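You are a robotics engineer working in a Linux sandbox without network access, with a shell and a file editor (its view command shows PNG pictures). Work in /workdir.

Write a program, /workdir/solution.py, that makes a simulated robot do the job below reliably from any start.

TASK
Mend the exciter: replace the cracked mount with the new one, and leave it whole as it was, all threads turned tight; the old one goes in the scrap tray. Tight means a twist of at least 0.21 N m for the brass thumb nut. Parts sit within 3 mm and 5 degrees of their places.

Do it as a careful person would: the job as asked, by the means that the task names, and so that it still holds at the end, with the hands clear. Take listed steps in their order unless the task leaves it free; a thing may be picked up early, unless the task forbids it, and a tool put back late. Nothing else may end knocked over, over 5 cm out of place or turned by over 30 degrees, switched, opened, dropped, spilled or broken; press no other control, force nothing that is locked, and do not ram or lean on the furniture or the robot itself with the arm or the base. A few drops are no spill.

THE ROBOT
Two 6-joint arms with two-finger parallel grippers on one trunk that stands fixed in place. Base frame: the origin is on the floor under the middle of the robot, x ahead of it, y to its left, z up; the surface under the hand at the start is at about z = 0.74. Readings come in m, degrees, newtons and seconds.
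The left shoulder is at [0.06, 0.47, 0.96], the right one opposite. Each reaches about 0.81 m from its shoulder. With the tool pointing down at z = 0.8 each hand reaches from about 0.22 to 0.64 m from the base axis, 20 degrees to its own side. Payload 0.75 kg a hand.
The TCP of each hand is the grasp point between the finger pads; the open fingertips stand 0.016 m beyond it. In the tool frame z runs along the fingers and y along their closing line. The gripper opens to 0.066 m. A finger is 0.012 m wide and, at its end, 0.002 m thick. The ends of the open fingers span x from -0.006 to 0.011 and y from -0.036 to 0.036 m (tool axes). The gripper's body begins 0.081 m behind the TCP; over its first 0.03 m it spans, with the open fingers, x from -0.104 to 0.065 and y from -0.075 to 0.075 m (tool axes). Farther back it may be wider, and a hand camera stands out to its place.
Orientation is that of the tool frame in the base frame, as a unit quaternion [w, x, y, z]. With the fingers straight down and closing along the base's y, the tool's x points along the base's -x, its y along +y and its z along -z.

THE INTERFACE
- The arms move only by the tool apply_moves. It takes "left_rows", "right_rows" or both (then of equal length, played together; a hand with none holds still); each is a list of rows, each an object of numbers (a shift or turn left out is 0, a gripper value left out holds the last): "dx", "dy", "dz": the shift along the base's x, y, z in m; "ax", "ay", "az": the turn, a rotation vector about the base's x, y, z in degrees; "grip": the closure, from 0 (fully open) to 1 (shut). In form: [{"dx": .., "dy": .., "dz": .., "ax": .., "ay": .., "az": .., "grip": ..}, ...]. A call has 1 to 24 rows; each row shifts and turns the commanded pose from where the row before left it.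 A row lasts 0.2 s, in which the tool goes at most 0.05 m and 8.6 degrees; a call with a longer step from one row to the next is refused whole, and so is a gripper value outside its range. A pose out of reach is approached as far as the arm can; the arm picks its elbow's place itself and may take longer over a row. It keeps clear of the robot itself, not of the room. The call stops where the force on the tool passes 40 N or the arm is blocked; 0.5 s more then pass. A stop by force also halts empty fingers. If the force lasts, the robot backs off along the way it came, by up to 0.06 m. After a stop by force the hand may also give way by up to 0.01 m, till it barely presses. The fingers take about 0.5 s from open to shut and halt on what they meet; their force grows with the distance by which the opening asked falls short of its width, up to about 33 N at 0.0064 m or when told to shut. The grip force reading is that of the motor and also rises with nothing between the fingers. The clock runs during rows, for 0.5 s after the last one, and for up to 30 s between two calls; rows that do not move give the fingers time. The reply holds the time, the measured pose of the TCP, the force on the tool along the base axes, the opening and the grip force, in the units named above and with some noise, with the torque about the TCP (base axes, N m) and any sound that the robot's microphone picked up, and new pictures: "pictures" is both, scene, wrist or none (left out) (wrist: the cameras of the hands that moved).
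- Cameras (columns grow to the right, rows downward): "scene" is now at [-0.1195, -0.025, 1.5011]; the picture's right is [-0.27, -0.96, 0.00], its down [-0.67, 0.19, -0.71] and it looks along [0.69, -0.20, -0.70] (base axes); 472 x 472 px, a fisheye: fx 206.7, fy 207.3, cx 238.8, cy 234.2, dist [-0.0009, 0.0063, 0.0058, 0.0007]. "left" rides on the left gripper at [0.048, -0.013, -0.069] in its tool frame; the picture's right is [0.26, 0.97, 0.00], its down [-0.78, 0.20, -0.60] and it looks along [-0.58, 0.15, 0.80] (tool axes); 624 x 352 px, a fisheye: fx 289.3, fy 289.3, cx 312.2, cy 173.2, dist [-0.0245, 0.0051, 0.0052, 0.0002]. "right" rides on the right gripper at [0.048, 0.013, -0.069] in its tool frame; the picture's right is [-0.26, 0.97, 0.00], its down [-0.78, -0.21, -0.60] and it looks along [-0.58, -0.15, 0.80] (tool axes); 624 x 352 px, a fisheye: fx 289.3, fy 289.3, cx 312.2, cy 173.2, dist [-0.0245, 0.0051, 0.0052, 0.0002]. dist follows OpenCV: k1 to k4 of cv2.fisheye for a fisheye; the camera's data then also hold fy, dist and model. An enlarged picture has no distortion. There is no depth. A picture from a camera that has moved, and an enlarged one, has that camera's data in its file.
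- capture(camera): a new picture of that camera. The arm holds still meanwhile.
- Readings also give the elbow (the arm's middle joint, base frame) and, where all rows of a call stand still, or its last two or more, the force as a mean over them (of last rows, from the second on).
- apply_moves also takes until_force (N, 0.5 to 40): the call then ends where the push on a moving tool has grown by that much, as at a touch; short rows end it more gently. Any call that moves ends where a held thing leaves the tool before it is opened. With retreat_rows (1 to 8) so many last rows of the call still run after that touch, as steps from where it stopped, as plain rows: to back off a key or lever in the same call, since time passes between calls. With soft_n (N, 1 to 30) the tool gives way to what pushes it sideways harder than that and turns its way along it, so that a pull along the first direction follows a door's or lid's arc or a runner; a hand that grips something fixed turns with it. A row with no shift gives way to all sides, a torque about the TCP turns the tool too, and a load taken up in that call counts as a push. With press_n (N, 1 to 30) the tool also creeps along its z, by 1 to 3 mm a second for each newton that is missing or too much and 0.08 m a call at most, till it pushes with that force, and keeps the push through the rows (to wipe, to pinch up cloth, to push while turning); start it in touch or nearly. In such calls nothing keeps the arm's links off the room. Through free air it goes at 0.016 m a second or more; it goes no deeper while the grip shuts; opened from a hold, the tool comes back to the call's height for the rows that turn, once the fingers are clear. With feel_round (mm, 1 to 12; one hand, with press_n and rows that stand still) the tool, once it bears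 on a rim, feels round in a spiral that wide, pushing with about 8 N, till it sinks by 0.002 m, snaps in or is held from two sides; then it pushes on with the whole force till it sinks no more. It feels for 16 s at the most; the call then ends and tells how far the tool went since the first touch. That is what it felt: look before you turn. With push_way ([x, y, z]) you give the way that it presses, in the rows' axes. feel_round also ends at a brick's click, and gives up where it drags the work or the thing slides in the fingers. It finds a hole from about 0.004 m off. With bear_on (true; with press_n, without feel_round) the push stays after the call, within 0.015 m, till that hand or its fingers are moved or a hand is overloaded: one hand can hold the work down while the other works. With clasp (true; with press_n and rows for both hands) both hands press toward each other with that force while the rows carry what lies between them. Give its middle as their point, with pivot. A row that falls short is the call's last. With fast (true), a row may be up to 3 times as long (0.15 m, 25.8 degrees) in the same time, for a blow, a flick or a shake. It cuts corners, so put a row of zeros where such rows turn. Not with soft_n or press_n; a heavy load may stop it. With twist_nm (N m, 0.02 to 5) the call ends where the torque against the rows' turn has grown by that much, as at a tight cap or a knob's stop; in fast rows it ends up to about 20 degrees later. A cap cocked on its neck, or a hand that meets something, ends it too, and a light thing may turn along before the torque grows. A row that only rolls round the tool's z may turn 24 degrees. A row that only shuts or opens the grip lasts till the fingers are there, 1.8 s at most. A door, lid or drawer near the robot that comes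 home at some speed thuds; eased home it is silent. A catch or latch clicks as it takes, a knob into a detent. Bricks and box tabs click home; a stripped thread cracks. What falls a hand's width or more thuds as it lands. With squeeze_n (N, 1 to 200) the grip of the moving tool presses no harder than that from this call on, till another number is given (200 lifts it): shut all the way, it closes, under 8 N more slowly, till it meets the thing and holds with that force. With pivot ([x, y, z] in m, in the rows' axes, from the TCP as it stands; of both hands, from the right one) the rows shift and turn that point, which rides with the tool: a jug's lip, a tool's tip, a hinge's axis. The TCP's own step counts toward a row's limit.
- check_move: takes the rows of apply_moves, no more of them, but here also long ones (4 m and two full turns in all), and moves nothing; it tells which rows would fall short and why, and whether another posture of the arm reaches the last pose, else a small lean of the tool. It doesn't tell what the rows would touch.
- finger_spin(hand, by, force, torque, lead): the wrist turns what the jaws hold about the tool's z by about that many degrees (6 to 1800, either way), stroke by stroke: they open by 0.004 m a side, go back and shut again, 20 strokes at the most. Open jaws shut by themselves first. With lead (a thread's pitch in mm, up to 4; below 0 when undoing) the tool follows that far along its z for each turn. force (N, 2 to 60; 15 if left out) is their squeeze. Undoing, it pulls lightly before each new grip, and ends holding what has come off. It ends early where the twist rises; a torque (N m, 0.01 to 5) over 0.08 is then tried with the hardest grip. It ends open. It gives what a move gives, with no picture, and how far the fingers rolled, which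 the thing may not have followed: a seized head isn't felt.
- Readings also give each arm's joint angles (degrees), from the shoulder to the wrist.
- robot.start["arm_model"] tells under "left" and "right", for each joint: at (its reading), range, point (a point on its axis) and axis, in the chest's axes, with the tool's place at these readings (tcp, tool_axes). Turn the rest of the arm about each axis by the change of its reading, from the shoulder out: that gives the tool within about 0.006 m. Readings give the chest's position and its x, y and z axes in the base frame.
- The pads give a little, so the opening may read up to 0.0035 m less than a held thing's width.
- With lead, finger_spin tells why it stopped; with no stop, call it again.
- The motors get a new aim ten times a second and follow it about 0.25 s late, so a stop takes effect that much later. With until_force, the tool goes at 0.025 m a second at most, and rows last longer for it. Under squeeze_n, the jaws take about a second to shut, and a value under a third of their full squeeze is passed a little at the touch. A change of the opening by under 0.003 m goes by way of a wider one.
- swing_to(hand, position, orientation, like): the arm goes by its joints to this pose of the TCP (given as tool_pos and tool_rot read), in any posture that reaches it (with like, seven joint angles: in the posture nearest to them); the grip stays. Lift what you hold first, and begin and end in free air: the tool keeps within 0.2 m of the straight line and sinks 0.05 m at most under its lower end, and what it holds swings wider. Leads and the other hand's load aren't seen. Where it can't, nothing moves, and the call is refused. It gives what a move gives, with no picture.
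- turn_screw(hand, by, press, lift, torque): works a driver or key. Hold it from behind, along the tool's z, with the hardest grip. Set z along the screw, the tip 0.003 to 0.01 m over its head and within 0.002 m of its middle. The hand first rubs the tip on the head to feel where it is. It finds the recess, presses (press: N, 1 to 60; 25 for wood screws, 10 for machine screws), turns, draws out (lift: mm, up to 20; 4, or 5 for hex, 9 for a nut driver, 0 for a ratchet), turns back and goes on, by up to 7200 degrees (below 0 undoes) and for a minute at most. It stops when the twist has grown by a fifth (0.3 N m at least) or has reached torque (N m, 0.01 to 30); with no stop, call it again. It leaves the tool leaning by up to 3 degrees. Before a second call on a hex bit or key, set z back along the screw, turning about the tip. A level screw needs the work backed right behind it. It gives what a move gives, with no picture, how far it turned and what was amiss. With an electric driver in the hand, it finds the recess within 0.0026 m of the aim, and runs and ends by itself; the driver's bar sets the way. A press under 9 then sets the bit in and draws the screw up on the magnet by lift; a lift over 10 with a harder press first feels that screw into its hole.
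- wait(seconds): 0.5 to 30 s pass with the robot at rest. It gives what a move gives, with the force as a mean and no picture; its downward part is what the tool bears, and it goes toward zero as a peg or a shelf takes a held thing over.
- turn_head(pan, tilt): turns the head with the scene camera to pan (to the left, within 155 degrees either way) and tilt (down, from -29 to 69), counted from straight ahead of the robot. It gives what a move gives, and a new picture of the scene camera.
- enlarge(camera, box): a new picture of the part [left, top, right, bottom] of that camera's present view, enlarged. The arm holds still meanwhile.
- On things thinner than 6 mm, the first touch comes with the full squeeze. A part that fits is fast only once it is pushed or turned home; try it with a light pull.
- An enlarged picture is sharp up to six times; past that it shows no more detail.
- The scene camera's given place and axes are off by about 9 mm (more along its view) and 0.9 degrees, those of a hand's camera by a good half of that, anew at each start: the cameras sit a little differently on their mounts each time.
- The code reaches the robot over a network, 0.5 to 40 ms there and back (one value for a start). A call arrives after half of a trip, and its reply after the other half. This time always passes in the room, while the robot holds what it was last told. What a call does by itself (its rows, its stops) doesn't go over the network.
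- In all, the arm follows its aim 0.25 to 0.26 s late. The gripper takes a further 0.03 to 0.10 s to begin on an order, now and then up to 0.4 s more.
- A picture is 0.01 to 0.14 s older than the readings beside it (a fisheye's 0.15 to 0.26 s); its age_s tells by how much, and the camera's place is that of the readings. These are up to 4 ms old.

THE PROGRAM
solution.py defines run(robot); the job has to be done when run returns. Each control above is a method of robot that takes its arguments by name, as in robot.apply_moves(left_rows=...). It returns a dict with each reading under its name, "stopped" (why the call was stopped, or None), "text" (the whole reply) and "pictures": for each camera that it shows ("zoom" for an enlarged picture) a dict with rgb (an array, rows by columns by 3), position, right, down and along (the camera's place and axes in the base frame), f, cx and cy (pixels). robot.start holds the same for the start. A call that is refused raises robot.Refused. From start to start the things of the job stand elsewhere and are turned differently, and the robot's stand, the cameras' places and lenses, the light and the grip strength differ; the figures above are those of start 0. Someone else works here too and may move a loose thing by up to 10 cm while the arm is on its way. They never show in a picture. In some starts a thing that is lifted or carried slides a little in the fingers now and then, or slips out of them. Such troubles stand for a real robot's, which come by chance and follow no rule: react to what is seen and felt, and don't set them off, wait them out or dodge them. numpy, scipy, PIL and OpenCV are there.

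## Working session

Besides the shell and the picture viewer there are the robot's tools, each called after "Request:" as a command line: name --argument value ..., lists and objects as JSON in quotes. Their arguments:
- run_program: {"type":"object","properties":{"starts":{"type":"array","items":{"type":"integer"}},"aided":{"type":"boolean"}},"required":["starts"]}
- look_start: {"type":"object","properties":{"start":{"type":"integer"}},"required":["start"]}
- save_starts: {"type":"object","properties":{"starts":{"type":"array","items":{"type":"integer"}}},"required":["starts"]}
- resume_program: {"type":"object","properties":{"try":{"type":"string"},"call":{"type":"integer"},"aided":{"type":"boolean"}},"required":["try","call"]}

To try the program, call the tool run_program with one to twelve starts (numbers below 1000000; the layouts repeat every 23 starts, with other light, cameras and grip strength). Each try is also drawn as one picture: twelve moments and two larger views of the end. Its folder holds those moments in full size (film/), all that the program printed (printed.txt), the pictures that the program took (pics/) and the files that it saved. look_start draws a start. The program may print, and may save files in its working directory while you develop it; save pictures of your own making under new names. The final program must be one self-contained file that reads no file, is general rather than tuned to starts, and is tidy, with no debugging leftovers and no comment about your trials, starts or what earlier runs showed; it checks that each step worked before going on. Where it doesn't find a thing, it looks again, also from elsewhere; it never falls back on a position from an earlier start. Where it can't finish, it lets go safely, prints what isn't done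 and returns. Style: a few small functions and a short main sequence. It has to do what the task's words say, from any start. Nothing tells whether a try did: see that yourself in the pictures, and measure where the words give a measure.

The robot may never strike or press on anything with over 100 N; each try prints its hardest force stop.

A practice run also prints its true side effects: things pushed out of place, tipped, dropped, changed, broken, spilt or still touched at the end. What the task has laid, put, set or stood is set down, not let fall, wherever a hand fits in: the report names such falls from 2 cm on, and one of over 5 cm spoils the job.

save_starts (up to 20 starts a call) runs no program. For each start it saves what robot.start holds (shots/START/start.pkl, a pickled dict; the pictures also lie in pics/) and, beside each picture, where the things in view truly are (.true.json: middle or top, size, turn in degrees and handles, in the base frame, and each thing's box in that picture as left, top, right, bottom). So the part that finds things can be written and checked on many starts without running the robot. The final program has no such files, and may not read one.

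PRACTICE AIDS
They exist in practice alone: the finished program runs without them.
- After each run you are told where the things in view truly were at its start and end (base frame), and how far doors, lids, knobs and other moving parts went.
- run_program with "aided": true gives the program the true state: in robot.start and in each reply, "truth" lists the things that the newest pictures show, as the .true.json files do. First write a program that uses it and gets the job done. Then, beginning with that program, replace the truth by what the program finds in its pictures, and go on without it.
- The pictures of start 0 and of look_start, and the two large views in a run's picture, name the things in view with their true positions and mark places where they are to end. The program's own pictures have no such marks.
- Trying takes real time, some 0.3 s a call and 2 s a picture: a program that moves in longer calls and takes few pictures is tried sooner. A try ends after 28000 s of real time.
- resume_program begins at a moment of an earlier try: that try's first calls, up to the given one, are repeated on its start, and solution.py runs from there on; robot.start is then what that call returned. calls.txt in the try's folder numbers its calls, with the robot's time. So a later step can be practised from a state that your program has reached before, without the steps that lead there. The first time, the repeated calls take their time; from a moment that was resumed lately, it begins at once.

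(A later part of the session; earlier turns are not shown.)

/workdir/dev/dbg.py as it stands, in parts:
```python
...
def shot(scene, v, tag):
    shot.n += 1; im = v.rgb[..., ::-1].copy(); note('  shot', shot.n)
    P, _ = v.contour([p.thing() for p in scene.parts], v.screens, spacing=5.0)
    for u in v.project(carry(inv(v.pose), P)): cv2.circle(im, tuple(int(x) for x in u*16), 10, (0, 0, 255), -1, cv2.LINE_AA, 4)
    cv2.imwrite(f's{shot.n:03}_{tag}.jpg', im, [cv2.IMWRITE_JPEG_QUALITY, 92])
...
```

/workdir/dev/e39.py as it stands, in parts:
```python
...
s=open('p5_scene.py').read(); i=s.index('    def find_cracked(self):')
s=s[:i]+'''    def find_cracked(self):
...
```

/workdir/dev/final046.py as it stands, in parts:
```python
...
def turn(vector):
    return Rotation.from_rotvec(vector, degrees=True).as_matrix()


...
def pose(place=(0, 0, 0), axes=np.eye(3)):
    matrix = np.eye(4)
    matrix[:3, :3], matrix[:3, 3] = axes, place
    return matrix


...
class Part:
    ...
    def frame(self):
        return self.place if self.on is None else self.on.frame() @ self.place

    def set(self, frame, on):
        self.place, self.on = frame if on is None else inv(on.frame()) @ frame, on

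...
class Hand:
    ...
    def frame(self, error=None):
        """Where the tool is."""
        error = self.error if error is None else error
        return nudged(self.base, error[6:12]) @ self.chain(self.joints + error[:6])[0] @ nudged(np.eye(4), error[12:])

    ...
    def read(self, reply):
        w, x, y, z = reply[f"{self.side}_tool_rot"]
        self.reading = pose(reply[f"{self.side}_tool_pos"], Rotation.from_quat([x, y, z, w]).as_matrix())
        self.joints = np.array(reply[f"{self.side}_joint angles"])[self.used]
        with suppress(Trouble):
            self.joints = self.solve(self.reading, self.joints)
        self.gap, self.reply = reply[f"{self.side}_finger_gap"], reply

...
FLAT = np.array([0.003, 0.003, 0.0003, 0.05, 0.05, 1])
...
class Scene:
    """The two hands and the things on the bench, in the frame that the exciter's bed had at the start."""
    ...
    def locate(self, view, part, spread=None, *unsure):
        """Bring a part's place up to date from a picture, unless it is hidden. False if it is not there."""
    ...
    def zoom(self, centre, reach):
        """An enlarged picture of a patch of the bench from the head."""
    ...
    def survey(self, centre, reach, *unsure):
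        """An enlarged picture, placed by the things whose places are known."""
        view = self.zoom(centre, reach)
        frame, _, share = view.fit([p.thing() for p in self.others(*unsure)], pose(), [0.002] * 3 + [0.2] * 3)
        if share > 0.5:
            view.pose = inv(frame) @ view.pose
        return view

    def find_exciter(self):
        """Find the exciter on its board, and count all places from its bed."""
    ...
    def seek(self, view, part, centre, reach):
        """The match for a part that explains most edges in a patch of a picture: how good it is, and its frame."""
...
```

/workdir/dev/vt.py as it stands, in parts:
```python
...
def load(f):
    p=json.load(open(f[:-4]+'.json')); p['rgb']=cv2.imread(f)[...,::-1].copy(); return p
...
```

View /workdir/dev/m22.png

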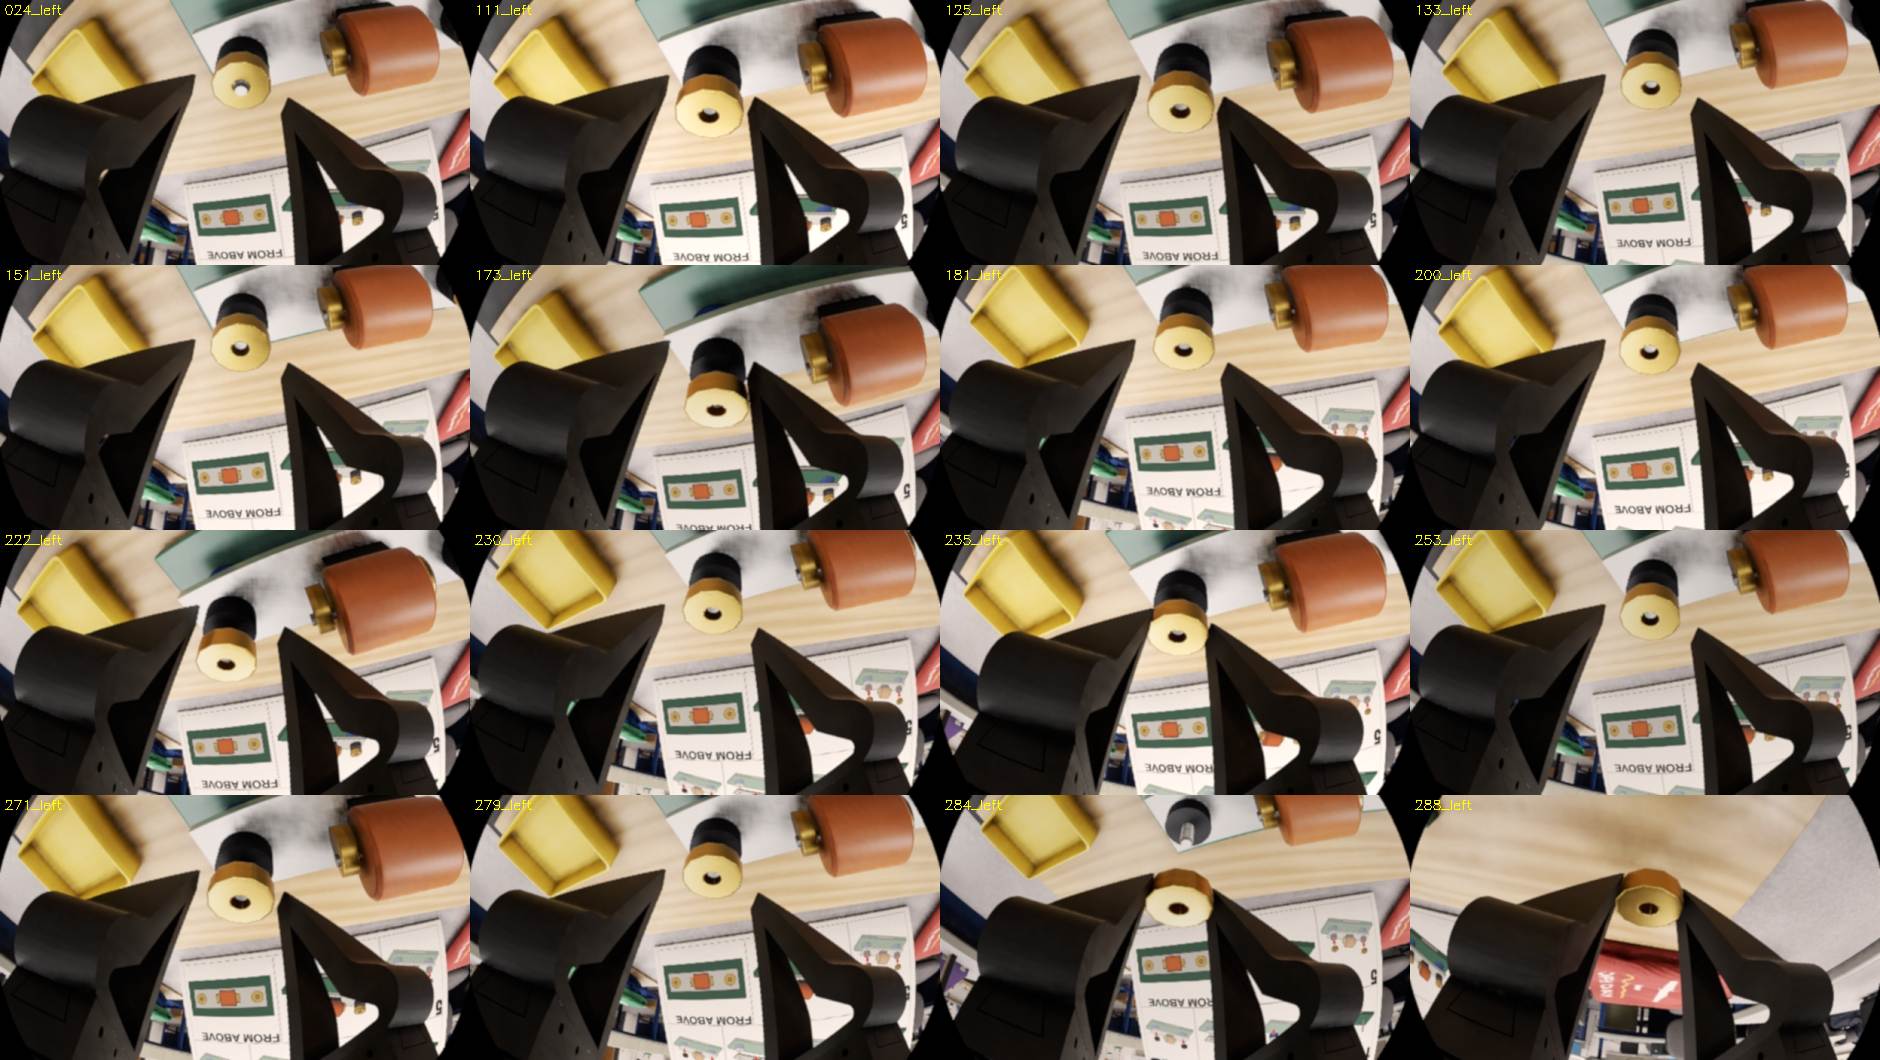

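View /workdir/dev/m.png

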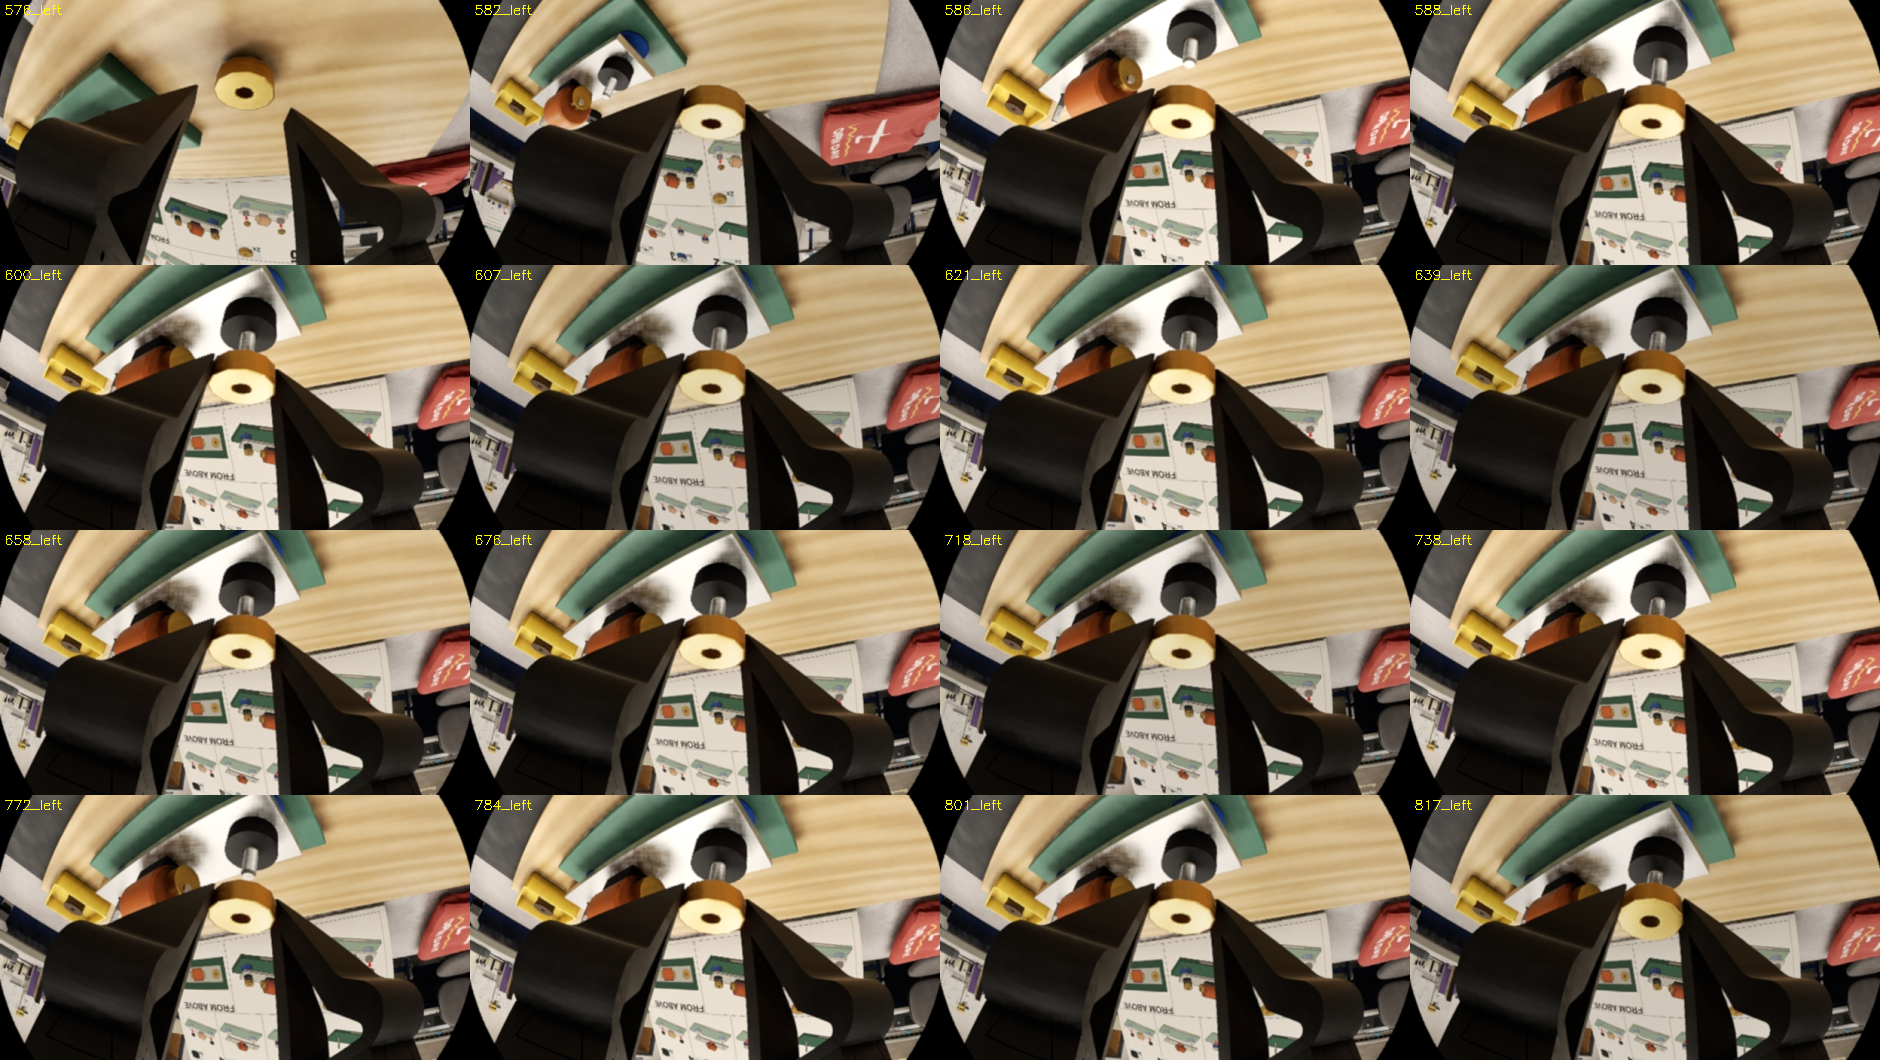

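Request:
save_starts --starts '[231,22,237]'

```text
shots/231: start.pkl, pics/000_scene.true.json, pics/000_right.true.json, pics/000_left.true.json
shots/22: start.pkl, pics/000_scene.true.json, pics/000_right.true.json, pics/000_left.true.json
shots/237: start.pkl, pics/000_scene.true.json, pics/000_right.true.json, pics/000_left.true.json
```

```bash
cd /workdir/dev; cat replay.py; cat dbg.py; cat build.sh; cat faults.py; cat ../runs/046_start231/pics/737_zoom.json; ls ../runs/046_start231/pics | sort -V | head -20 | tr '\n' ' '
```

```text
# replay.py BUILD RUN : replays a logged run and dumps the inputs of Scene.seek
import sys, os, glob, pickle, time, json, cv2, numpy as np
cv2.setNumThreads(1)
build, run = sys.argv[1:3]; run = os.path.abspath(run); tag = os.path.basename(run)
work = '/tmp/replay/' + tag; os.makedirs(work, exist_ok=True); src = open(build).read(); os.chdir(work)
log = pickle.load(open(run + '/log.pkl', 'rb'))
files = sorted((f for f in glob.glob(run + '/pics/*.png') if not os.path.basename(f).startswith('000')), key=lambda f: int(os.path.basename(f).split('_')[0]))
class Done(BaseException): pass
class Fake:
    class Refused(Exception): pass
    def __init__(s):
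        s.i = s.p = 0; s.start = pickle.load(open('/workdir/shots/%s/start.pkl' % tag.split('start')[-1], 'rb')); s.truth = {}; s.file = None
    def __getattr__(s, name):
        def f(**kw):
            if s.i >= len(log): raise Done()
            n, k, o = log[s.i]
            if n != name:
                if name == 'swing_to': raise s.Refused('refused')
                print('diverged', s.i, n, name); raise Done()
            s.i += 1; o = dict(o); P = {}
            for c in sorted(o['pictures']):
                P[c] = dict(o['pictures'][c], rgb=cv2.imread(files[s.p])[..., ::-1].copy()); s.file = files[s.p]; s.p += 1; s.truth = o.get('truth')
            o['pictures'] = P
            return o
        return f
G = {'__name__': 'sol'}; exec(src, G); r = Fake(); G['shot'] = lambda *a: None; G['dump'] = lambda *a: None; G['Log'].save = lambda s: None
real = G['Scene'].seek; cases = []
def seek(self, view, part, centre, reach):
    N = G['named'](self); key = lambda o: next((n for n in N if N[n] is o), None)
    c = dict(run=tag, file=r.file, call=r.i, truth=r.truth, pose=view.pose.copy(), focal=view.focal, pp=view.centre, dist=view.dist, part=part.name, centre=centre, reach=reach, share=view.share,
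             fingers=[f for s, f in view.screens], known=[p.name for p in self.parts], parts={n: (p.place, key(p.on) if not isinstance(p.on, G['Hand']) else None) for n, p in N.items() if isinstance(p, G['Part'])}, head=self.head, base=self.hands[0].base)
    c['result'] = real(self, view, part, centre, reach); cases.append(c)
    return c['result']
G['Scene'].seek = seek
n = [0]; att = G['recover']
def recover(scene, failures):
    if failures > 2: raise Done()
    return att(scene, failures)
G['recover'] = recover
t = time.time()
try: G['run'](r)
except Done: pass
os.makedirs('/workdir/dev/cases', exist_ok=True); pickle.dump(cases, open('/workdir/dev/cases2/%s.pkl' % tag, 'wb'))
print(tag, 'calls', r.i, 'of', len(log), 'cases', len(cases), 'time %.0f' % (time.time() - t))


import pickle, os, time
np.set_printoptions(precision=4, suppress=True, linewidth=170)
MM = np.array([1e3, 1e3, 1e3, 1, 1, 1])
def fmt(a):
    if isinstance(a, np.ndarray): return '['+' '.join('%.1f' % x for x in a.ravel())+']'
    return '%.2f' % a if isinstance(a, float) else str(a)
_out = open('notes.txt', 'w', buffering=1)
def note(*a): _out.write(' '.join(map(fmt, a))+'\n')
class Log:
    def __init__(s, robot): s.r = robot; s.log = []; s.start = robot.start; s.Refused = robot.Refused
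    def __getattr__(s, name):
        if name.startswith('__'): raise AttributeError(name)
        def f(**kw):
            out = getattr(s.r, name)(**kw)
            rec = {k: v for k, v in out.items() if k != 'pictures'}
            rec['pictures'] = {c: {a: b for a, b in p.items() if a != 'rgb'} for c, p in (out.get('pictures') or {}).items()}
            s.log.append((name, kw, rec))
            return out
        return f
    def save(s): pickle.dump(s.log, open('log.pkl', 'wb'))
def extra(o): return [l[:110] for l in o['text'].split('\n') if not l.startswith(('left', 'right', 'chest', 'head', 'clock', 'stops so far'))]
def st(h, tag=''):
    o = h.reply; note(tag, h.side[0], 'tip', carry(h.frame(), TIP)*1e3, 'z', h.frame()[:2, 2]*57.3, 'F', np.array(o[h.side+'_contact_force']), 'Tz', o[h.side+'_ft_torque'][2], 'gap', h.gap*1e3, o[h.side+'_gripper_force'], 'q6 %.1f t %.1f' % (h.joints[5], o['clock']), extra(o) or '')
def truth(hand):
    T = hand.reply.get('truth') or []
    bed = [t for t in T if t['name'] == 'exciter bed']; nut = sorted([t for t in T if t['name'] == 'brass thumb nut'], key=lambda t: norm(np.array(t['centre']) - carry(hand.reading, TIP)))
    if bed and nut: note('     TRUE bed', np.array(bed[0]['centre'][:2]) * 1e3, bed[0]['yaw'], 'nut', nut[0]['centre'][2] * 1e3, (nut[0]['yaw'] - bed[0]['yaw']) % 360)
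def where(scene, hand, part, y):
    local = inv(scene.bed.frame()) @ part.frame(); o = hand.reply
    line = ('  WHERE', (local[:3, 3] - [0, y, STUD_TOP])*1e3, local[:2, 2]*57.3, heading_of(local[:2, 0]), 'F', np.array(o[hand.side+'_contact_force']), 'gap', hand.gap*1e3, o['clock'])
    if o['clock'] != where.last: note(*line)
    where.last = o['clock']
where.last = 0
def shot(scene, v, tag):
    shot.n += 1; im = v.rgb[..., ::-1].copy(); note('  shot', shot.n)
    P, _ = v.contour([p.thing() for p in scene.parts], v.screens, spacing=5.0)
    for u in v.project(carry(inv(v.pose), P)): cv2.circle(im, tuple(int(x) for x in u*16), 10, (0, 0, 255), -1, cv2.LINE_AA, 4)
    cv2.imwrite(f's{shot.n:03}_{tag}.jpg', im, [cv2.IMWRITE_JPEG_QUALITY, 92])
shot.n = 0
def named(scene): return {p.name: p for p in scene.parts + [scene.tray, scene.spare]} | {h.side: h for h in scene.hands}
def dump(scene, k, result):
    N = named(scene); key = lambda o: next((n for n in N if N[n] is o), None)
    pickle.dump(dict(hands=[{a: b for a, b in h.__dict__.items() if a != 'robot'} | {'reply': {a: b for a, b in h.reply.items() if a != 'pictures'}} for h in scene.hands], parts={n: (p.place, key(p.on)) for n, p in N.items() if isinstance(p, Part)},
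                     known=[p.name for p in scene.parts], head=scene.head, wide=scene.wide.__dict__ | {'lab': 0, 'slopes': 0, 'field': 0}, k=k, result=key(result)), open(f'ck{k:02}.ck', 'wb'))
    note('CHECKPOINT', k, 'calls', len(scene.robot.log), 't', scene.robot.log[-1][2].get('clock'))
def undump(scene, D):
    N = named(scene)
    for h, d in zip(scene.hands, D['hands']): h.__dict__.update(d); h.read(scene.robot.start) if 'left_tool_pos' in scene.robot.start else 0
    for n, (place, on) in D['parts'].items(): N[n].place, N[n].on = place, N.get(on)
    scene.parts = [N[n] for n in D['known']]; scene.head = D['head']; scene.wide = View.__new__(View); scene.wide.__dict__.update(D['wide'])
    return N.get(D['result'])
final_run = run
def run(robot):
    import traceback
    if os.getcwd().endswith('start118'):
        real = put
        def bad(scene, part, *a):
            if part.kind == 'bush': raise Trouble('test')
            return real(scene, part, *a)
        globals()['put'] = bad
        return final_run(robot)
    r = Log(robot); D = None; words = 'start'
    if RESUME: D = pickle.load(open(RESUME, 'rb')); r.start = dict(pickle.load(open('/workdir/shots/0/start.pkl', 'rb')), **robot.start)
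    scene = Scene(r); k = 0
    try:
        if D: undump(scene, D); scene.cracked = scene.mounts[0]
        if 'experiment' in globals(): words = 'experiment'; experiment(scene)
        for k, (words, *step) in enumerate(steps(scene), 1):
            if D and k <= globals().get('DONE', D['k']): continue
            if k > STOP: break
            note('STEP', k, words); attempt(scene, words, *step); dump(scene, k, None)
        print('all done')
    except Exception as e:
        print('FAILED', words, traceback.format_exc()[-250:]); note(traceback.format_exc())
    finally:
        r.save()
#!/bin/bash
# build.sh [checkpoint file|-] [last step] [extra files]: development build
cd /workdir/dev; r=${1:--}; s=${2:-99}; shift; shift
{ cat p[0-9]_*.py dbg.py; echo "RESUME, STOP = '${r/#-/}', $s"; for f in "$@"; do cat $f; done; } > ../solution.py
python -m py_compile ../solution.py
START = int(os.getcwd().split('start')[-1])
FAULTS = {
 186: ['shut:mount', 'tray', 'nip'],            # layout 2
 130: ['lifted:left mount', 'believe:platform'],  # 15
 119: ['shut:platform', 'slide:platform', 'spin'],  # 4
 116: ['lifted:platform', 'slide:bush', 'right'],   # 1
 115: ['right', 'slip_on:nut'],  # 0
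 127: ['right', 'tray', 'slip_on:platform'],  # 12
 120: ['bed'],  # 5
 122: ['bed12'],  # 7
 207: ['slip_on:platform', 'slide:bush', 'slip_on:nut'],
 208: ['lifted:platform', 'lifted:left mount', 'slip_on:mount'],
 217: ['slip_on:platform', 'lifted:bush'],
 222: ['believe:platform'],
 224: ['yaw'],
}.get(START, [])
def fire(key, part=None):
    for f in FAULTS:
        a, _, b = f.partition(':')
        if a == key and (not b or part.name.endswith(b)):
            FAULTS.remove(f); note('FAULT', f); print('FAULT', f); return True
def wrap(name, before=None, after=None):
    real = globals()[name]
    def f(*a, **k):
        if before: before(*a)
        out = real(*a, **k)
        if after: after(*a)
        return out
    f.__name__ = name; globals()[name] = f
def boom(key, part=None):
    if fire(key, part): raise Trouble('injected')
_move = Hand.move
def move(self, goal, pace=0.025, touching=False):
    part = SCENE[0].held(self) if SCENE else None
    if part and pace == 0.012: boom('shut', part)
    _move(self, goal, pace, touching)
    if part and pace == 0.012: boom('lifted', part)
Hand.move = move; SCENE = []
def experiment(scene): SCENE.append(scene)
def _put(scene, part, place, heading):
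    if place.on is scene.tray and fire('tray'): scene.tray.place = pose((0.05, -0.04, 0)) @ scene.tray.place
wrap('put', _put)
def _put_on(scene, part, y):
    if fire('believe', part): part.place = nudged(part.place, np.array([-0.03, 0.06 * np.sign(part.place[1, 3]), 0, 0, 0, 20]))
    if part is scene.platform and fire('bed12'): scene.bed.place = nudged(scene.bed.place, np.array([0.02, 0.02, 0, 0, 0, 5]))
    if part is scene.platform and fire('yaw'): scene.bed.place = nudged(scene.bed.place, np.array([-0.003, 0, 0, 0, 0, 2.2]))
wrap('put_on', _put_on)
def _take_off(scene, part, y):
    if part.name == 'left bush' and fire('bed'): scene.bed.place = nudged(scene.bed.place, np.array([0.04, 0.05, 0, 0, 0, 10]))
wrap('take_off', _take_off)
wrap('nip', None, lambda *a: boom('nip'))
wrap('spin', None, lambda *a: boom('spin'))
wrap('slip_on', None, lambda scene, part, *a: boom('slip_on', part))
wrap('slide_down', None, lambda scene, part, y, heading, height: height != UNDER_THREAD and boom('slide', part))
def _scrap(scene):
    if fire('right'): scene.cracked = scene.mounts[1]
wrap('scrap', _scrap)
{"position": [-0.1219, -0.0001, 1.4922], "right": [-0.0009, -1.0, 0.0], "down": [-0.7671, 0.0007, -0.6415], "along": [0.6415, -0.0006, -0.7671], "f": 1116.5, "cx": 169.1, "cy": 234.1, "age_s": 0.195}000_left.json 000_left.png 000_right.json 000_right.png 000_scene.json 000_scene.png 007_scene.json 007_scene.png 008_zoom.json 008_zoom.png 009_zoom.json 009_zoom.png 010_zoom.json 010_zoom.png 012_zoom.json 012_zoom.png 014_right.json 014_right.png 018_right.json 018_right.png 
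```

```bash
cd /workdir/dev; cat > t30.py <<'E'
import sys, os, glob, pickle, json, cv2, numpy as np
src = ''.join(open(f).read() for f in sorted(glob.glob('/workdir/dev/p[0-9]_*.py'))) + open('/workdir/dev/dbg.py').read()
os.makedirs('/tmp/t30', exist_ok=True); os.chdir('/tmp/t30')
exec(src); _out = sys.stdout
R = '/workdir/runs/046_start231/pics/'
def pic(n):
    d = json.load(open(R + n + '.json')); d['rgb'] = cv2.imread(R + n + '.png')[..., ::-1].copy(); return d
class Fake:
    start = pickle.load(open('/workdir/shots/231/start.pkl', 'rb')); queue = ['008_zoom', '009_zoom', '737_zoom', '737_zoom']
    def turn_head(s, **k): return {'pictures': {'scene': pic('007_scene')}}
    def enlarge(s, **k): return {'pictures': {'zoom': pic(s.queue.pop(0) if len(s.queue) > 1 else s.queue[0])}}
r = Fake(); S = Scene(r); S.clear = lambda *a: None
S.find_exciter(); r.queue = ['737_zoom']
S.tray.place = pose((-0.022, -0.244, 0)); S.parts.append(S.tray)
nut, bush = S.nuts[1], S.bushes[1]
S.parts.remove(nut)
S.bed.place = pose((0.009, 0, 0), turn([0, 0, -1]))
v = S.zoom(np.zeros(3), (0.1, 0.1)); S.locate(v, S.bed, FLAT)
good = S.bed.place.copy()
for d in ([0, 0], [1.5, 0], [-1.5, 0], [0, 1.5], [3, 0], [-3, 0]):
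    S.bed.place = pose((d[0] / 1e3, d[1] / 1e3, 0)) @ good
    bush.set(S.bed.frame() @ pose((0, -0.078, 0.046)), None)
    c = bush.frame()[:3, 3] * [1, 1, 0]
    v = S.survey(c, (0.19, 0.17), bush)
    m, f = S.seek(v, bush, c, (0.17, 0.15)); print('==', d, m, f[:3, 3])
    shot(S, v, 'x')
E
python t30.py
```

```text
exciter [498.9 21.4 -6.5] 0.80
  locate bed [-3.4 -2.8 -0.0 0.0 -0.0 -2.5] -> [5.6 -2.8 -0.0] 0.81
  seek right bush 0.47 0.00 [28.8 -82.7 14.0] 0.00 0.00 3 68
  seek right bush 0.47 0.51 [77.4 -211.4 5.8] 25.21 137.00 61 65
  seek right bush 0.50 0.86 [0.3 -80.8 46.0] 0.00 -179.06 62 68
  seek right bush 0.51 0.49 [77.6 -204.1 5.8] 24.84 -135.40 60 61
  seek right bush 0.57 0.73 [78.6 -207.3 5.9] 24.96 178.76 60 63
  seek right bush 0.70 0.76 [80.8 -209.1 0.0] 0.00 -160.53 63 63
== [0, 0] 0.5250454279874844 [ 0.0808 -0.2091  0.    ]
  shot 1
  seek right bush 0.47 0.52 [77.2 -211.2 6.0] 25.20 136.32 64 64
  seek right bush 0.50 0.00 [29.3 -82.7 14.0] 0.00 0.00 0 63
  seek right bush 0.50 0.54 [78.3 -204.0 6.0] 24.44 -135.53 64 64
  seek right bush 0.55 0.89 [1.5 -80.6 46.0] 0.00 -5.47 61 68
  seek right bush 0.58 0.75 [78.4 -206.9 6.3] 24.59 179.23 63 63
  seek right bush 0.70 0.79 [80.9 -208.8 0.0] 0.00 -171.80 58 58
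== [1.5, 0] 0.5404449270751712 [ 0.0809 -0.2088  0.    ]
  shot 2
  seek right bush 0.47 0.54 [76.3 -210.9 6.1] 25.27 136.12 63 63
  seek right bush 0.49 0.00 [27.3 -82.7 14.0] 0.00 0.00 2 63
  seek right bush 0.51 0.53 [77.2 -203.4 6.0] 24.74 -135.00 64 64
  seek right bush 0.55 0.89 [-0.7 -80.6 46.0] 0.00 176.28 62 68
  seek right bush 0.58 0.76 [78.1 -206.7 6.0] 25.08 179.00 63 64
  seek right bush 0.69 0.78 [80.3 -208.5 0.0] 0.00 -163.87 60 60
== [-1.5, 0] 0.52685493351721 [ 0.0803 -0.2085  0.    ]
  shot 3
  seek right bush 0.47 0.49 [77.5 -210.6 5.8] 25.27 136.46 58 62
  seek right bush 0.47 0.00 [28.8 -82.2 14.0] 0.00 0.00 3 68
  seek right bush 0.49 0.89 [0.5 -79.9 46.0] 0.00 -148.19 59 67
  seek right bush 0.50 0.49 [77.6 -203.2 5.9] 25.26 -135.25 60 61
  seek right bush 0.55 0.73 [78.5 -206.3 6.0] 24.83 179.76 63 63
  seek right bush 0.71 0.79 [80.9 -208.4 0.0] 0.00 -156.40 63 63
== [0, 1.5] 0.5498208540058503 [ 0.0809 -0.2084  0.    ]
  shot 4
  seek right bush 0.49 0.50 [78.6 -211.0 5.8] 25.21 136.37 61 64
  seek right bush 0.49 0.00 [30.8 -82.7 14.0] 0.00 0.00 1 62
  seek right bush 0.51 0.51 [78.8 -203.6 6.1] 24.54 -134.75 64 64
  seek right bush 0.56 0.89 [3.1 -80.6 46.0] 0.00 -4.43 60 67
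  seek right bush 0.58 0.73 [79.7 -206.7 6.1] 24.61 178.71 63 63
  seek right bush 0.69 0.81 [81.9 -208.5 -0.0] 0.00 -109.94 58 58
== [3, 0] 0.5505435891819497 [ 0.0819 -0.2085 -0.    ]
  shot 5
  seek right bush 0.48 0.50 [75.7 -211.1 6.0] 25.12 136.51 62 64
  seek right bush 0.49 0.00 [26.8 -82.7 14.0] 0.00 0.00 4 64
  seek right bush 0.51 0.50 [75.9 -203.6 6.2] 24.79 -134.91 61 61
  seek right bush 0.52 0.85 [-2.3 -80.6 46.0] 0.00 179.24 63 69
  seek right bush 0.58 0.76 [76.8 -206.8 6.2] 25.05 179.59 63 63
  seek right bush 0.70 0.78 [79.5 -208.8 0.0] 0.00 -160.51 64 64
== [-3, 0] 0.5344852901219405 [ 0.0795 -0.2088  0.    ]
  shot 6
```

```bash
cd /workdir/dev; sed -i 's/^S.parts.remove(nut)/nut.set(pose((0.0815, -0.2088, 0)), None)/; s/^for d in .*/for d in ([0, 0], [5, 0], [-5, 0], [0, 5], [10, 0], [-10, 0], [0, -10], [16, 0]):/' t30.py; python t30.py | grep -v "^  s"; cat ../runs/046_start231/calls.txt | sed -n 675,700p
```

```text
exciter [498.9 21.4 -6.5] 0.80
  locate bed [-3.4 -2.8 -0.0 0.0 -0.0 -2.5] -> [5.6 -2.8 -0.0] 0.81
== [0, 0] 0.3815121020215928 [ 0.0003 -0.0807  0.046 ]
== [5, 0] 0.404691282950214 [ 0.0053 -0.0806  0.046 ]
== [-5, 0] 0.416067824379661 [-0.     -0.0806  0.046 ]
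== [0, 5] 0.38862719363069037 [ 0.0006 -0.0769  0.046 ]
== [10, 0] 0.42734798775104915 [ 0.0001 -0.0804  0.046 ]
== [-10, 0] 0.4236361549855595 [ 0.0004 -0.0803  0.046 ]
== [0, -10] 0.3014158578075172 [-0.016  -0.1159  0.0611]
== [16, 0] 0.4135648245743144 [ 0.0002 -0.0802  0.046 ]
675 1208.5 s apply_moves
676 1208.5 s enlarge
677 1210.5 s enlarge
678 1212.4 s enlarge
679 1214.7 s enlarge
680 1216.9 s enlarge
681 1218.9 s enlarge
682 1221.5 s swing_to
683 1226.0 s apply_moves
684 1226.8 s apply_moves
685 1229.4 s swing_to
686 1231.9 s apply_moves
687 1232.6 s apply_moves
688 1234.9 s swing_to
689 1237.7 s apply_moves
690 1238.4 s apply_moves
691 1240.5 s swing_to
692 1243.4 s apply_moves
693 1244.1 s apply_moves
694 1246.4 s swing_to
695 1248.8 s apply_moves
696 1249.5 s apply_moves
697 1252.0 s swing_to
698 1254.2 s apply_moves
699 1254.9 s apply_moves
700 1256.9 s swing_to
```

```bash
cd /workdir/dev; mkdir -p bak046; cp p?_*.py bak046/; ./build.sh - 99 faults.py
```

```text
(no output)
```

Request:
run_program --starts '[231,22,237,222,217,45,68,30]' --aided true

```text
start 231: the program ran to its end; ended at 1617 s after 860 calls; force stops 0; side effects: none; picture: runs/048_start231/film.png
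truly, at the start (base frame, m): exciter bed middle [0.494, 0.021, 0.791], turned -92.0 degrees; motor platform middle [0.494, 0.021, 0.817], turned -92.0 degrees; mount middle [0.393, 0.286, 0.761], turned -104.0 degrees; top bush middle [0.496, 0.099, 0.805], turned -92.0 degrees; mount middle [0.492, -0.057, 0.778], turned -92.0 degrees; top bush middle [0.492, -0.057, 0.805], turned -92.0 degrees; brass thumb nut middle [0.496, 0.099, 0.82], turned -92.0 degrees; brass thumb nut middle [0.492, -0.057, 0.82], turned -92.0 degrees; cracked mount middle [0.496, 0.099, 0.778], turned -92.0 degrees; scrap tray top [0.462, -0.223, 0.756], turned -92.0 degrees; exciter repair board middle [0.529, 0.02, 0.746], turned -92.0 degrees; scrap tray middle [0.462, -0.223, 0.767], turned -92.0 degrees
truly, at the end (base frame, m): exciter bed middle [0.5, 0.022, 0.791], turned -91.0 degrees; motor platform middle [0.501, 0.021, 0.817], turned -91.0 degrees; mount middle [0.503, 0.099, 0.778], turned -150.0 degrees; top bush middle [0.502, 0.099, 0.805], turned -91.0 degrees; mount middle [0.499, -0.056, 0.778], turned -91.0 degrees; top bush middle [0.499, -0.056, 0.805], turned -89.0 degrees; brass thumb nut middle [0.502, 0.1, 0.82], turned 142.0 degrees; cracked mount middle [0.464, -0.222, 0.768], turned -115.0 degrees; scrap tray top [0.464, -0.222, 0.756], turned -91.0 degrees; scrap tray middle [0.464, -0.222, 0.767], turned -91.0 degrees
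Could not put on the platform: the left hand was stopped in row 9 (left hand): the held thing left the tool; the commanded pose is now the measured one.
The left nut is tight: 0.39 N m.
Could not put on the right bush: the right bush is not where it was.
Could not put on the right bush: the right bush is not where it was.
The right nut is tight: 0.37 N m.
all done

start 22: the program ran to its end; ended at 1427 s after 758 calls; force stops 0; side effects: none; picture: runs/048_start22/film.png
truly, at the start (base frame, m): exciter bed middle [0.545, 0.162, 0.791], turned -92.0 degrees; motor platform middle [0.545, 0.162, 0.817], turned -92.0 degrees; mount middle [0.431, 0.402, 0.752], turned 75.0 degrees; mount middle [0.542, 0.084, 0.778], turned -92.0 degrees; top bush middle [0.542, 0.084, 0.805], turned -92.0 degrees; brass thumb nut middle [0.542, 0.084, 0.82], turned -92.0 degrees; cracked mount middle [0.547, 0.24, 0.778], turned -92.0 degrees; scrap tray top [0.511, -0.082, 0.756], turned -92.0 degrees; scrap tray middle [0.511, -0.082, 0.767], turned -92.0 degrees; exciter repair board middle [0.58, 0.161, 0.746], turned -92.0 degrees
truly, at the end (base frame, m): exciter bed middle [0.551, 0.161, 0.791], turned -92.0 degrees; motor platform middle [0.551, 0.16, 0.817], turned -92.0 degrees; top bush middle [0.554, 0.239, 0.805], turned -107.0 degrees; mount middle [0.548, 0.083, 0.778], turned -92.0 degrees; top bush middle [0.548, 0.082, 0.805], turned -97.0 degrees; brass thumb nut middle [0.553, 0.239, 0.82], turned -175.0 degrees; brass thumb nut middle [0.548, 0.083, 0.82], turned -45.0 degrees; cracked mount middle [0.512, -0.078, 0.768], turned 166.0 degrees; scrap tray top [0.514, -0.081, 0.756], turned -92.0 degrees; exciter repair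 board middle [0.58, 0.161, 0.746], turned -92.0 degrees
The left nut is tight: 0.49 N m.
The right nut is tight: 0.36 N m.
all done

start 237: the program ran to its end; ended at 1612 s after 864 calls; force stops 0; side effects: none; picture: runs/048_start237/film.png
truly, at the start (base frame, m): exciter bed middle [0.493, -0.077, 0.791], turned -90.0 degrees; motor platform middle [0.493, -0.077, 0.817], turned -90.0 degrees; mount middle [0.461, 0.203, 0.764], turned 117.0 degrees; top bush middle [0.494, 0.001, 0.805], turned -90.0 degrees; mount middle [0.493, -0.155, 0.778], turned -90.0 degrees; top bush middle [0.493, -0.155, 0.805], turned -90.0 degrees; brass thumb nut middle [0.494, 0.001, 0.82], turned -90.0 degrees; brass thumb nut middle [0.493, -0.155, 0.82], turned -90.0 degrees; cracked mount middle [0.494, 0.001, 0.778], turned -90.0 degrees; scrap tray top [0.466, -0.321, 0.756], turned -90.0 degrees; exciter repair board middle [0.528, -0.077, 0.746], turned -90.0 degrees; scrap tray middle [0.466, -0.321, 0.767], turned -90.0 degrees
truly, at the end (base frame, m): exciter bed middle [0.497, -0.075, 0.791], turned -90.0 degrees; motor platform middle [0.497, -0.075, 0.817], turned -90.0 degrees; mount middle [0.497, 0.003, 0.778], turned 72.0 degrees; top bush middle [0.497, 0.003, 0.805], turned -69.0 degrees; mount middle [0.496, -0.153, 0.778], turned -90.0 degrees; top bush middle [0.497, -0.152, 0.805], turned -90.0 degrees; brass thumb nut middle [0.497, 0.003, 0.82], turned -90.0 degrees; brass thumb nut middle [0.497, -0.153, 0.82], turned -155.0 degrees; cracked mount middle [0.469, -0.321, 0.768], turned -163.0 degrees; scrap tray top [0.469, -0.322, 0.756], turned -90.0 degrees; scrap tray middle [0.469, -0.322, 0.767], turned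 -90.0 degrees
The left nut is tight: 0.38 N m.
The right nut is tight: 0.40 N m.
all done

start 222: the program ran to its end; ended at 1442 s after 788 calls; force stops 0; side effects: none; picture: runs/048_start222/film.png
truly, at the start (base frame, m): exciter bed middle [0.494, -0.011, 0.791], turned -89.0 degrees; motor platform middle [0.494, -0.011, 0.817], turned -89.0 degrees; mount middle [0.441, 0.282, 0.764], turned 23.0 degrees; top bush middle [0.492, 0.067, 0.805], turned -89.0 degrees; mount middle [0.496, -0.089, 0.778], turned -89.0 degrees; top bush middle [0.496, -0.089, 0.805], turned -89.0 degrees; brass thumb nut middle [0.492, 0.067, 0.82], turned -89.0 degrees; brass thumb nut middle [0.496, -0.089, 0.82], turned -89.0 degrees; cracked mount middle [0.492, 0.067, 0.778], turned -89.0 degrees; scrap tray top [0.474, -0.256, 0.756], turned -89.0 degrees; scrap tray middle [0.474, -0.256, 0.767], turned -89.0 degrees; exciter repair board middle [0.529, -0.01, 0.746], turned -89.0 degrees
truly, at the end (base frame, m): exciter bed middle [0.498, -0.01, 0.791], turned -89.0 degrees; motor platform middle [0.499, -0.01, 0.817], turned -89.0 degrees; top bush middle [0.497, 0.067, 0.805], turned -90.0 degrees; mount middle [0.5, -0.088, 0.778], turned -89.0 degrees; top bush middle [0.5, -0.088, 0.805], turned -87.0 degrees; brass thumb nut middle [0.496, 0.068, 0.82], turned 46.0 degrees; brass thumb nut middle [0.5, -0.088, 0.82], turned -178.0 degrees; cracked mount middle [0.477, -0.254, 0.768], turned -161.0 degrees; scrap tray top [0.476, -0.256, 0.756], turned -89.0 degrees; scrap tray middle [0.476, -0.256, 0.767], turned -89.0 degrees
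FAULT believe:platform
Could not put on the platform: the platform is not where it was.
The left nut is tight: 0.36 N m.
The right nut is tight: 0.33 N m.
all done

start 217: the program ran to its end; ended at 1671 s after 933 calls; force stops 0; side effects: none; picture: runs/048_start217/film.png
truly, at the start (base frame, m): exciter bed middle [0.549, 0.152, 0.791], turned -89.0 degrees; motor platform middle [0.549, 0.152, 0.817], turned -89.0 degrees; mount middle [0.471, 0.412, 0.764], turned -39.0 degrees; top bush middle [0.547, 0.23, 0.805], turned -89.0 degrees; brass thumb nut middle [0.547, 0.23, 0.82], turned -89.0 degrees; cracked mount middle [0.547, 0.23, 0.778], turned -89.0 degrees; scrap tray top [0.528, -0.093, 0.756], turned -89.0 degrees; scrap tray middle [0.528, -0.093, 0.767], turned -89.0 degrees; exciter repair board middle [0.584, 0.153, 0.746], turned -89.0 degrees
truly, at the end (base frame, m): exciter bed middle [0.553, 0.151, 0.791], turned -90.0 degrees; motor platform middle [0.554, 0.15, 0.817], turned -90.0 degrees; mount middle [0.553, 0.228, 0.778], turned -77.0 degrees; top bush middle [0.553, 0.228, 0.805], turned -93.0 degrees; mount middle [0.553, 0.073, 0.778], turned -90.0 degrees; top bush middle [0.553, 0.072, 0.805], turned -67.0 degrees; brass thumb nut middle [0.553, 0.229, 0.82], turned -157.0 degrees; brass thumb nut middle [0.553, 0.073, 0.82], turned 81.0 degrees; cracked mount middle [0.53, -0.09, 0.768], turned 152.0 degrees; scrap tray top [0.529, -0.093, 0.756], turned -89.0 degrees
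FAULT lifted:bush
Could not take off the right bush: injected.
FAULT slip_on:platform
Could not put on the platform: injected.
The left nut is tight: 0.34 N m.
The right nut is tight: 0.36 N m.
all done

start 45: the program ran to its end; ended at 1500 s after 816 calls; force stops 0; side effects: none; picture: runs/048_start45/film.png
truly, at the start (base frame, m): exciter bed middle [0.545, 0.162, 0.791], turned -92.0 degrees; motor platform middle [0.545, 0.162, 0.817], turned -92.0 degrees; mount middle [0.431, 0.402, 0.752], turned 75.0 degrees; top bush middle [0.547, 0.24, 0.805], turned -92.0 degrees; mount middle [0.542, 0.084, 0.778], turned -92.0 degrees; top bush middle [0.542, 0.084, 0.805], turned -92.0 degrees; brass thumb nut middle [0.547, 0.24, 0.82], turned -92.0 degrees; brass thumb nut middle [0.542, 0.084, 0.82], turned -92.0 degrees; scrap tray top [0.511, -0.082, 0.756], turned -92.0 degrees; scrap tray middle [0.511, -0.082, 0.767], turned -92.0 degrees; exciter repair board middle [0.58, 0.161, 0.746], turned -92.0 degrees
truly, at the end (base frame, m): exciter bed middle [0.549, 0.16, 0.791], turned -93.0 degrees; motor platform middle [0.55, 0.159, 0.817], turned -93.0 degrees; mount middle [0.554, 0.238, 0.778], turned 43.0 degrees; top bush middle [0.553, 0.238, 0.805], turned -106.0 degrees; mount middle [0.546, 0.082, 0.778], turned -93.0 degrees; top bush middle [0.545, 0.083, 0.805], turned -76.0 degrees; brass thumb nut middle [0.553, 0.238, 0.82], turned -77.0 degrees; brass thumb nut middle [0.546, 0.082, 0.82], turned 141.0 degrees; cracked mount middle [0.512, -0.079, 0.768], turned 150.0 degrees; scrap tray top [0.514, -0.081, 0.756], turned -92.0 degrees; exciter repair board middle [0.58, 0.16, 0.746], turned -92.0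 degrees
The left nut is tight: 0.45 N m.
The right nut is tight: 0.36 N m.
all done

start 68: the program ran to its end; ended at 1480 s after 795 calls; force stops 0; side effects: none; picture: runs/048_start68/film.png
truly, at the start (base frame, m): exciter bed middle [0.545, 0.162, 0.791], turned -92.0 degrees; motor platform middle [0.545, 0.162, 0.817], turned -92.0 degrees; mount middle [0.431, 0.402, 0.752], turned 75.0 degrees; top bush middle [0.547, 0.24, 0.805], turned -92.0 degrees; mount middle [0.542, 0.084, 0.778], turned -92.0 degrees; top bush middle [0.542, 0.084, 0.805], turned -92.0 degrees; brass thumb nut middle [0.547, 0.24, 0.82], turned -92.0 degrees; brass thumb nut middle [0.542, 0.084, 0.82], turned -92.0 degrees; cracked mount middle [0.547, 0.24, 0.778], turned -92.0 degrees; scrap tray top [0.511, -0.082, 0.756], turned -92.0 degrees; scrap tray middle [0.511, -0.082, 0.767], turned -92.0 degrees; exciter repair board middle [0.58, 0.161, 0.746], turned -92.0 degrees
truly, at the end (base frame, m): exciter bed middle [0.545, 0.163, 0.791], turned -93.0 degrees; motor platform middle [0.545, 0.163, 0.817], turned -93.0 degrees; top bush middle [0.549, 0.24, 0.805], turned -93.0 degrees; mount middle [0.541, 0.085, 0.778], turned -93.0 degrees; top bush middle [0.542, 0.085, 0.805], turned -93.0 degrees; brass thumb nut middle [0.549, 0.241, 0.82], turned 179.0 degrees; brass thumb nut middle [0.541, 0.085, 0.82], turned 50.0 degrees; cracked mount middle [0.512, -0.079, 0.768], turned 166.0 degrees; scrap tray top [0.512, -0.082, 0.756], turned -92.0 degrees; scrap tray middle [0.512, -0.082, 0.767], turned -92.0 degrees
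The left nut is tight: 0.35 N m.
The right nut is tight: 0.42 N m.
all done

start 30: the program ran to its end; ended at 1667 s after 906 calls; force stops 0; side effects: none; picture: runs/048_start30/film.png
truly, at the start (base frame, m): exciter bed middle [0.493, -0.077, 0.791], turned -90.0 degrees; motor platform middle [0.493, -0.077, 0.817], turned -90.0 degrees; mount middle [0.461, 0.203, 0.764], turned 117.0 degrees; top bush middle [0.494, 0.001, 0.805], turned -90.0 degrees; mount middle [0.493, -0.155, 0.778], turned -90.0 degrees; top bush middle [0.493, -0.155, 0.805], turned -90.0 degrees; brass thumb nut middle [0.494, 0.001, 0.82], turned -90.0 degrees; brass thumb nut middle [0.493, -0.155, 0.82], turned -90.0 degrees; cracked mount middle [0.494, 0.001, 0.778], turned -90.0 degrees; scrap tray top [0.466, -0.321, 0.756], turned -90.0 degrees; exciter repair board middle [0.528, -0.077, 0.746], turned -90.0 degrees; scrap tray middle [0.466, -0.321, 0.767], turned -90.0 degrees
truly, at the end (base frame, m): exciter bed middle [0.497, -0.075, 0.791], turned -90.0 degrees; motor platform middle [0.497, -0.075, 0.817], turned -90.0 degrees; mount middle [0.497, 0.003, 0.778], turned 72.0 degrees; top bush middle [0.497, 0.003, 0.805], turned -73.0 degrees; mount middle [0.498, -0.153, 0.778], turned -90.0 degrees; top bush middle [0.498, -0.152, 0.805], turned -88.0 degrees; brass thumb nut middle [0.496, 0.003, 0.82], turned -49.0 degrees; brass thumb nut middle [0.498, -0.153, 0.82], turned -154.0 degrees; cracked mount middle [0.469, -0.319, 0.768], turned -147.0 degrees; scrap tray top [0.468, -0.32, 0.756], turned -90.0 degrees; scrap tray middle [0.468, -0.32, 0.767], turned -90.0 degrees
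The left nut is tight: 0.37 N m.
The right nut is tight: 0.38 N m.
all done
```

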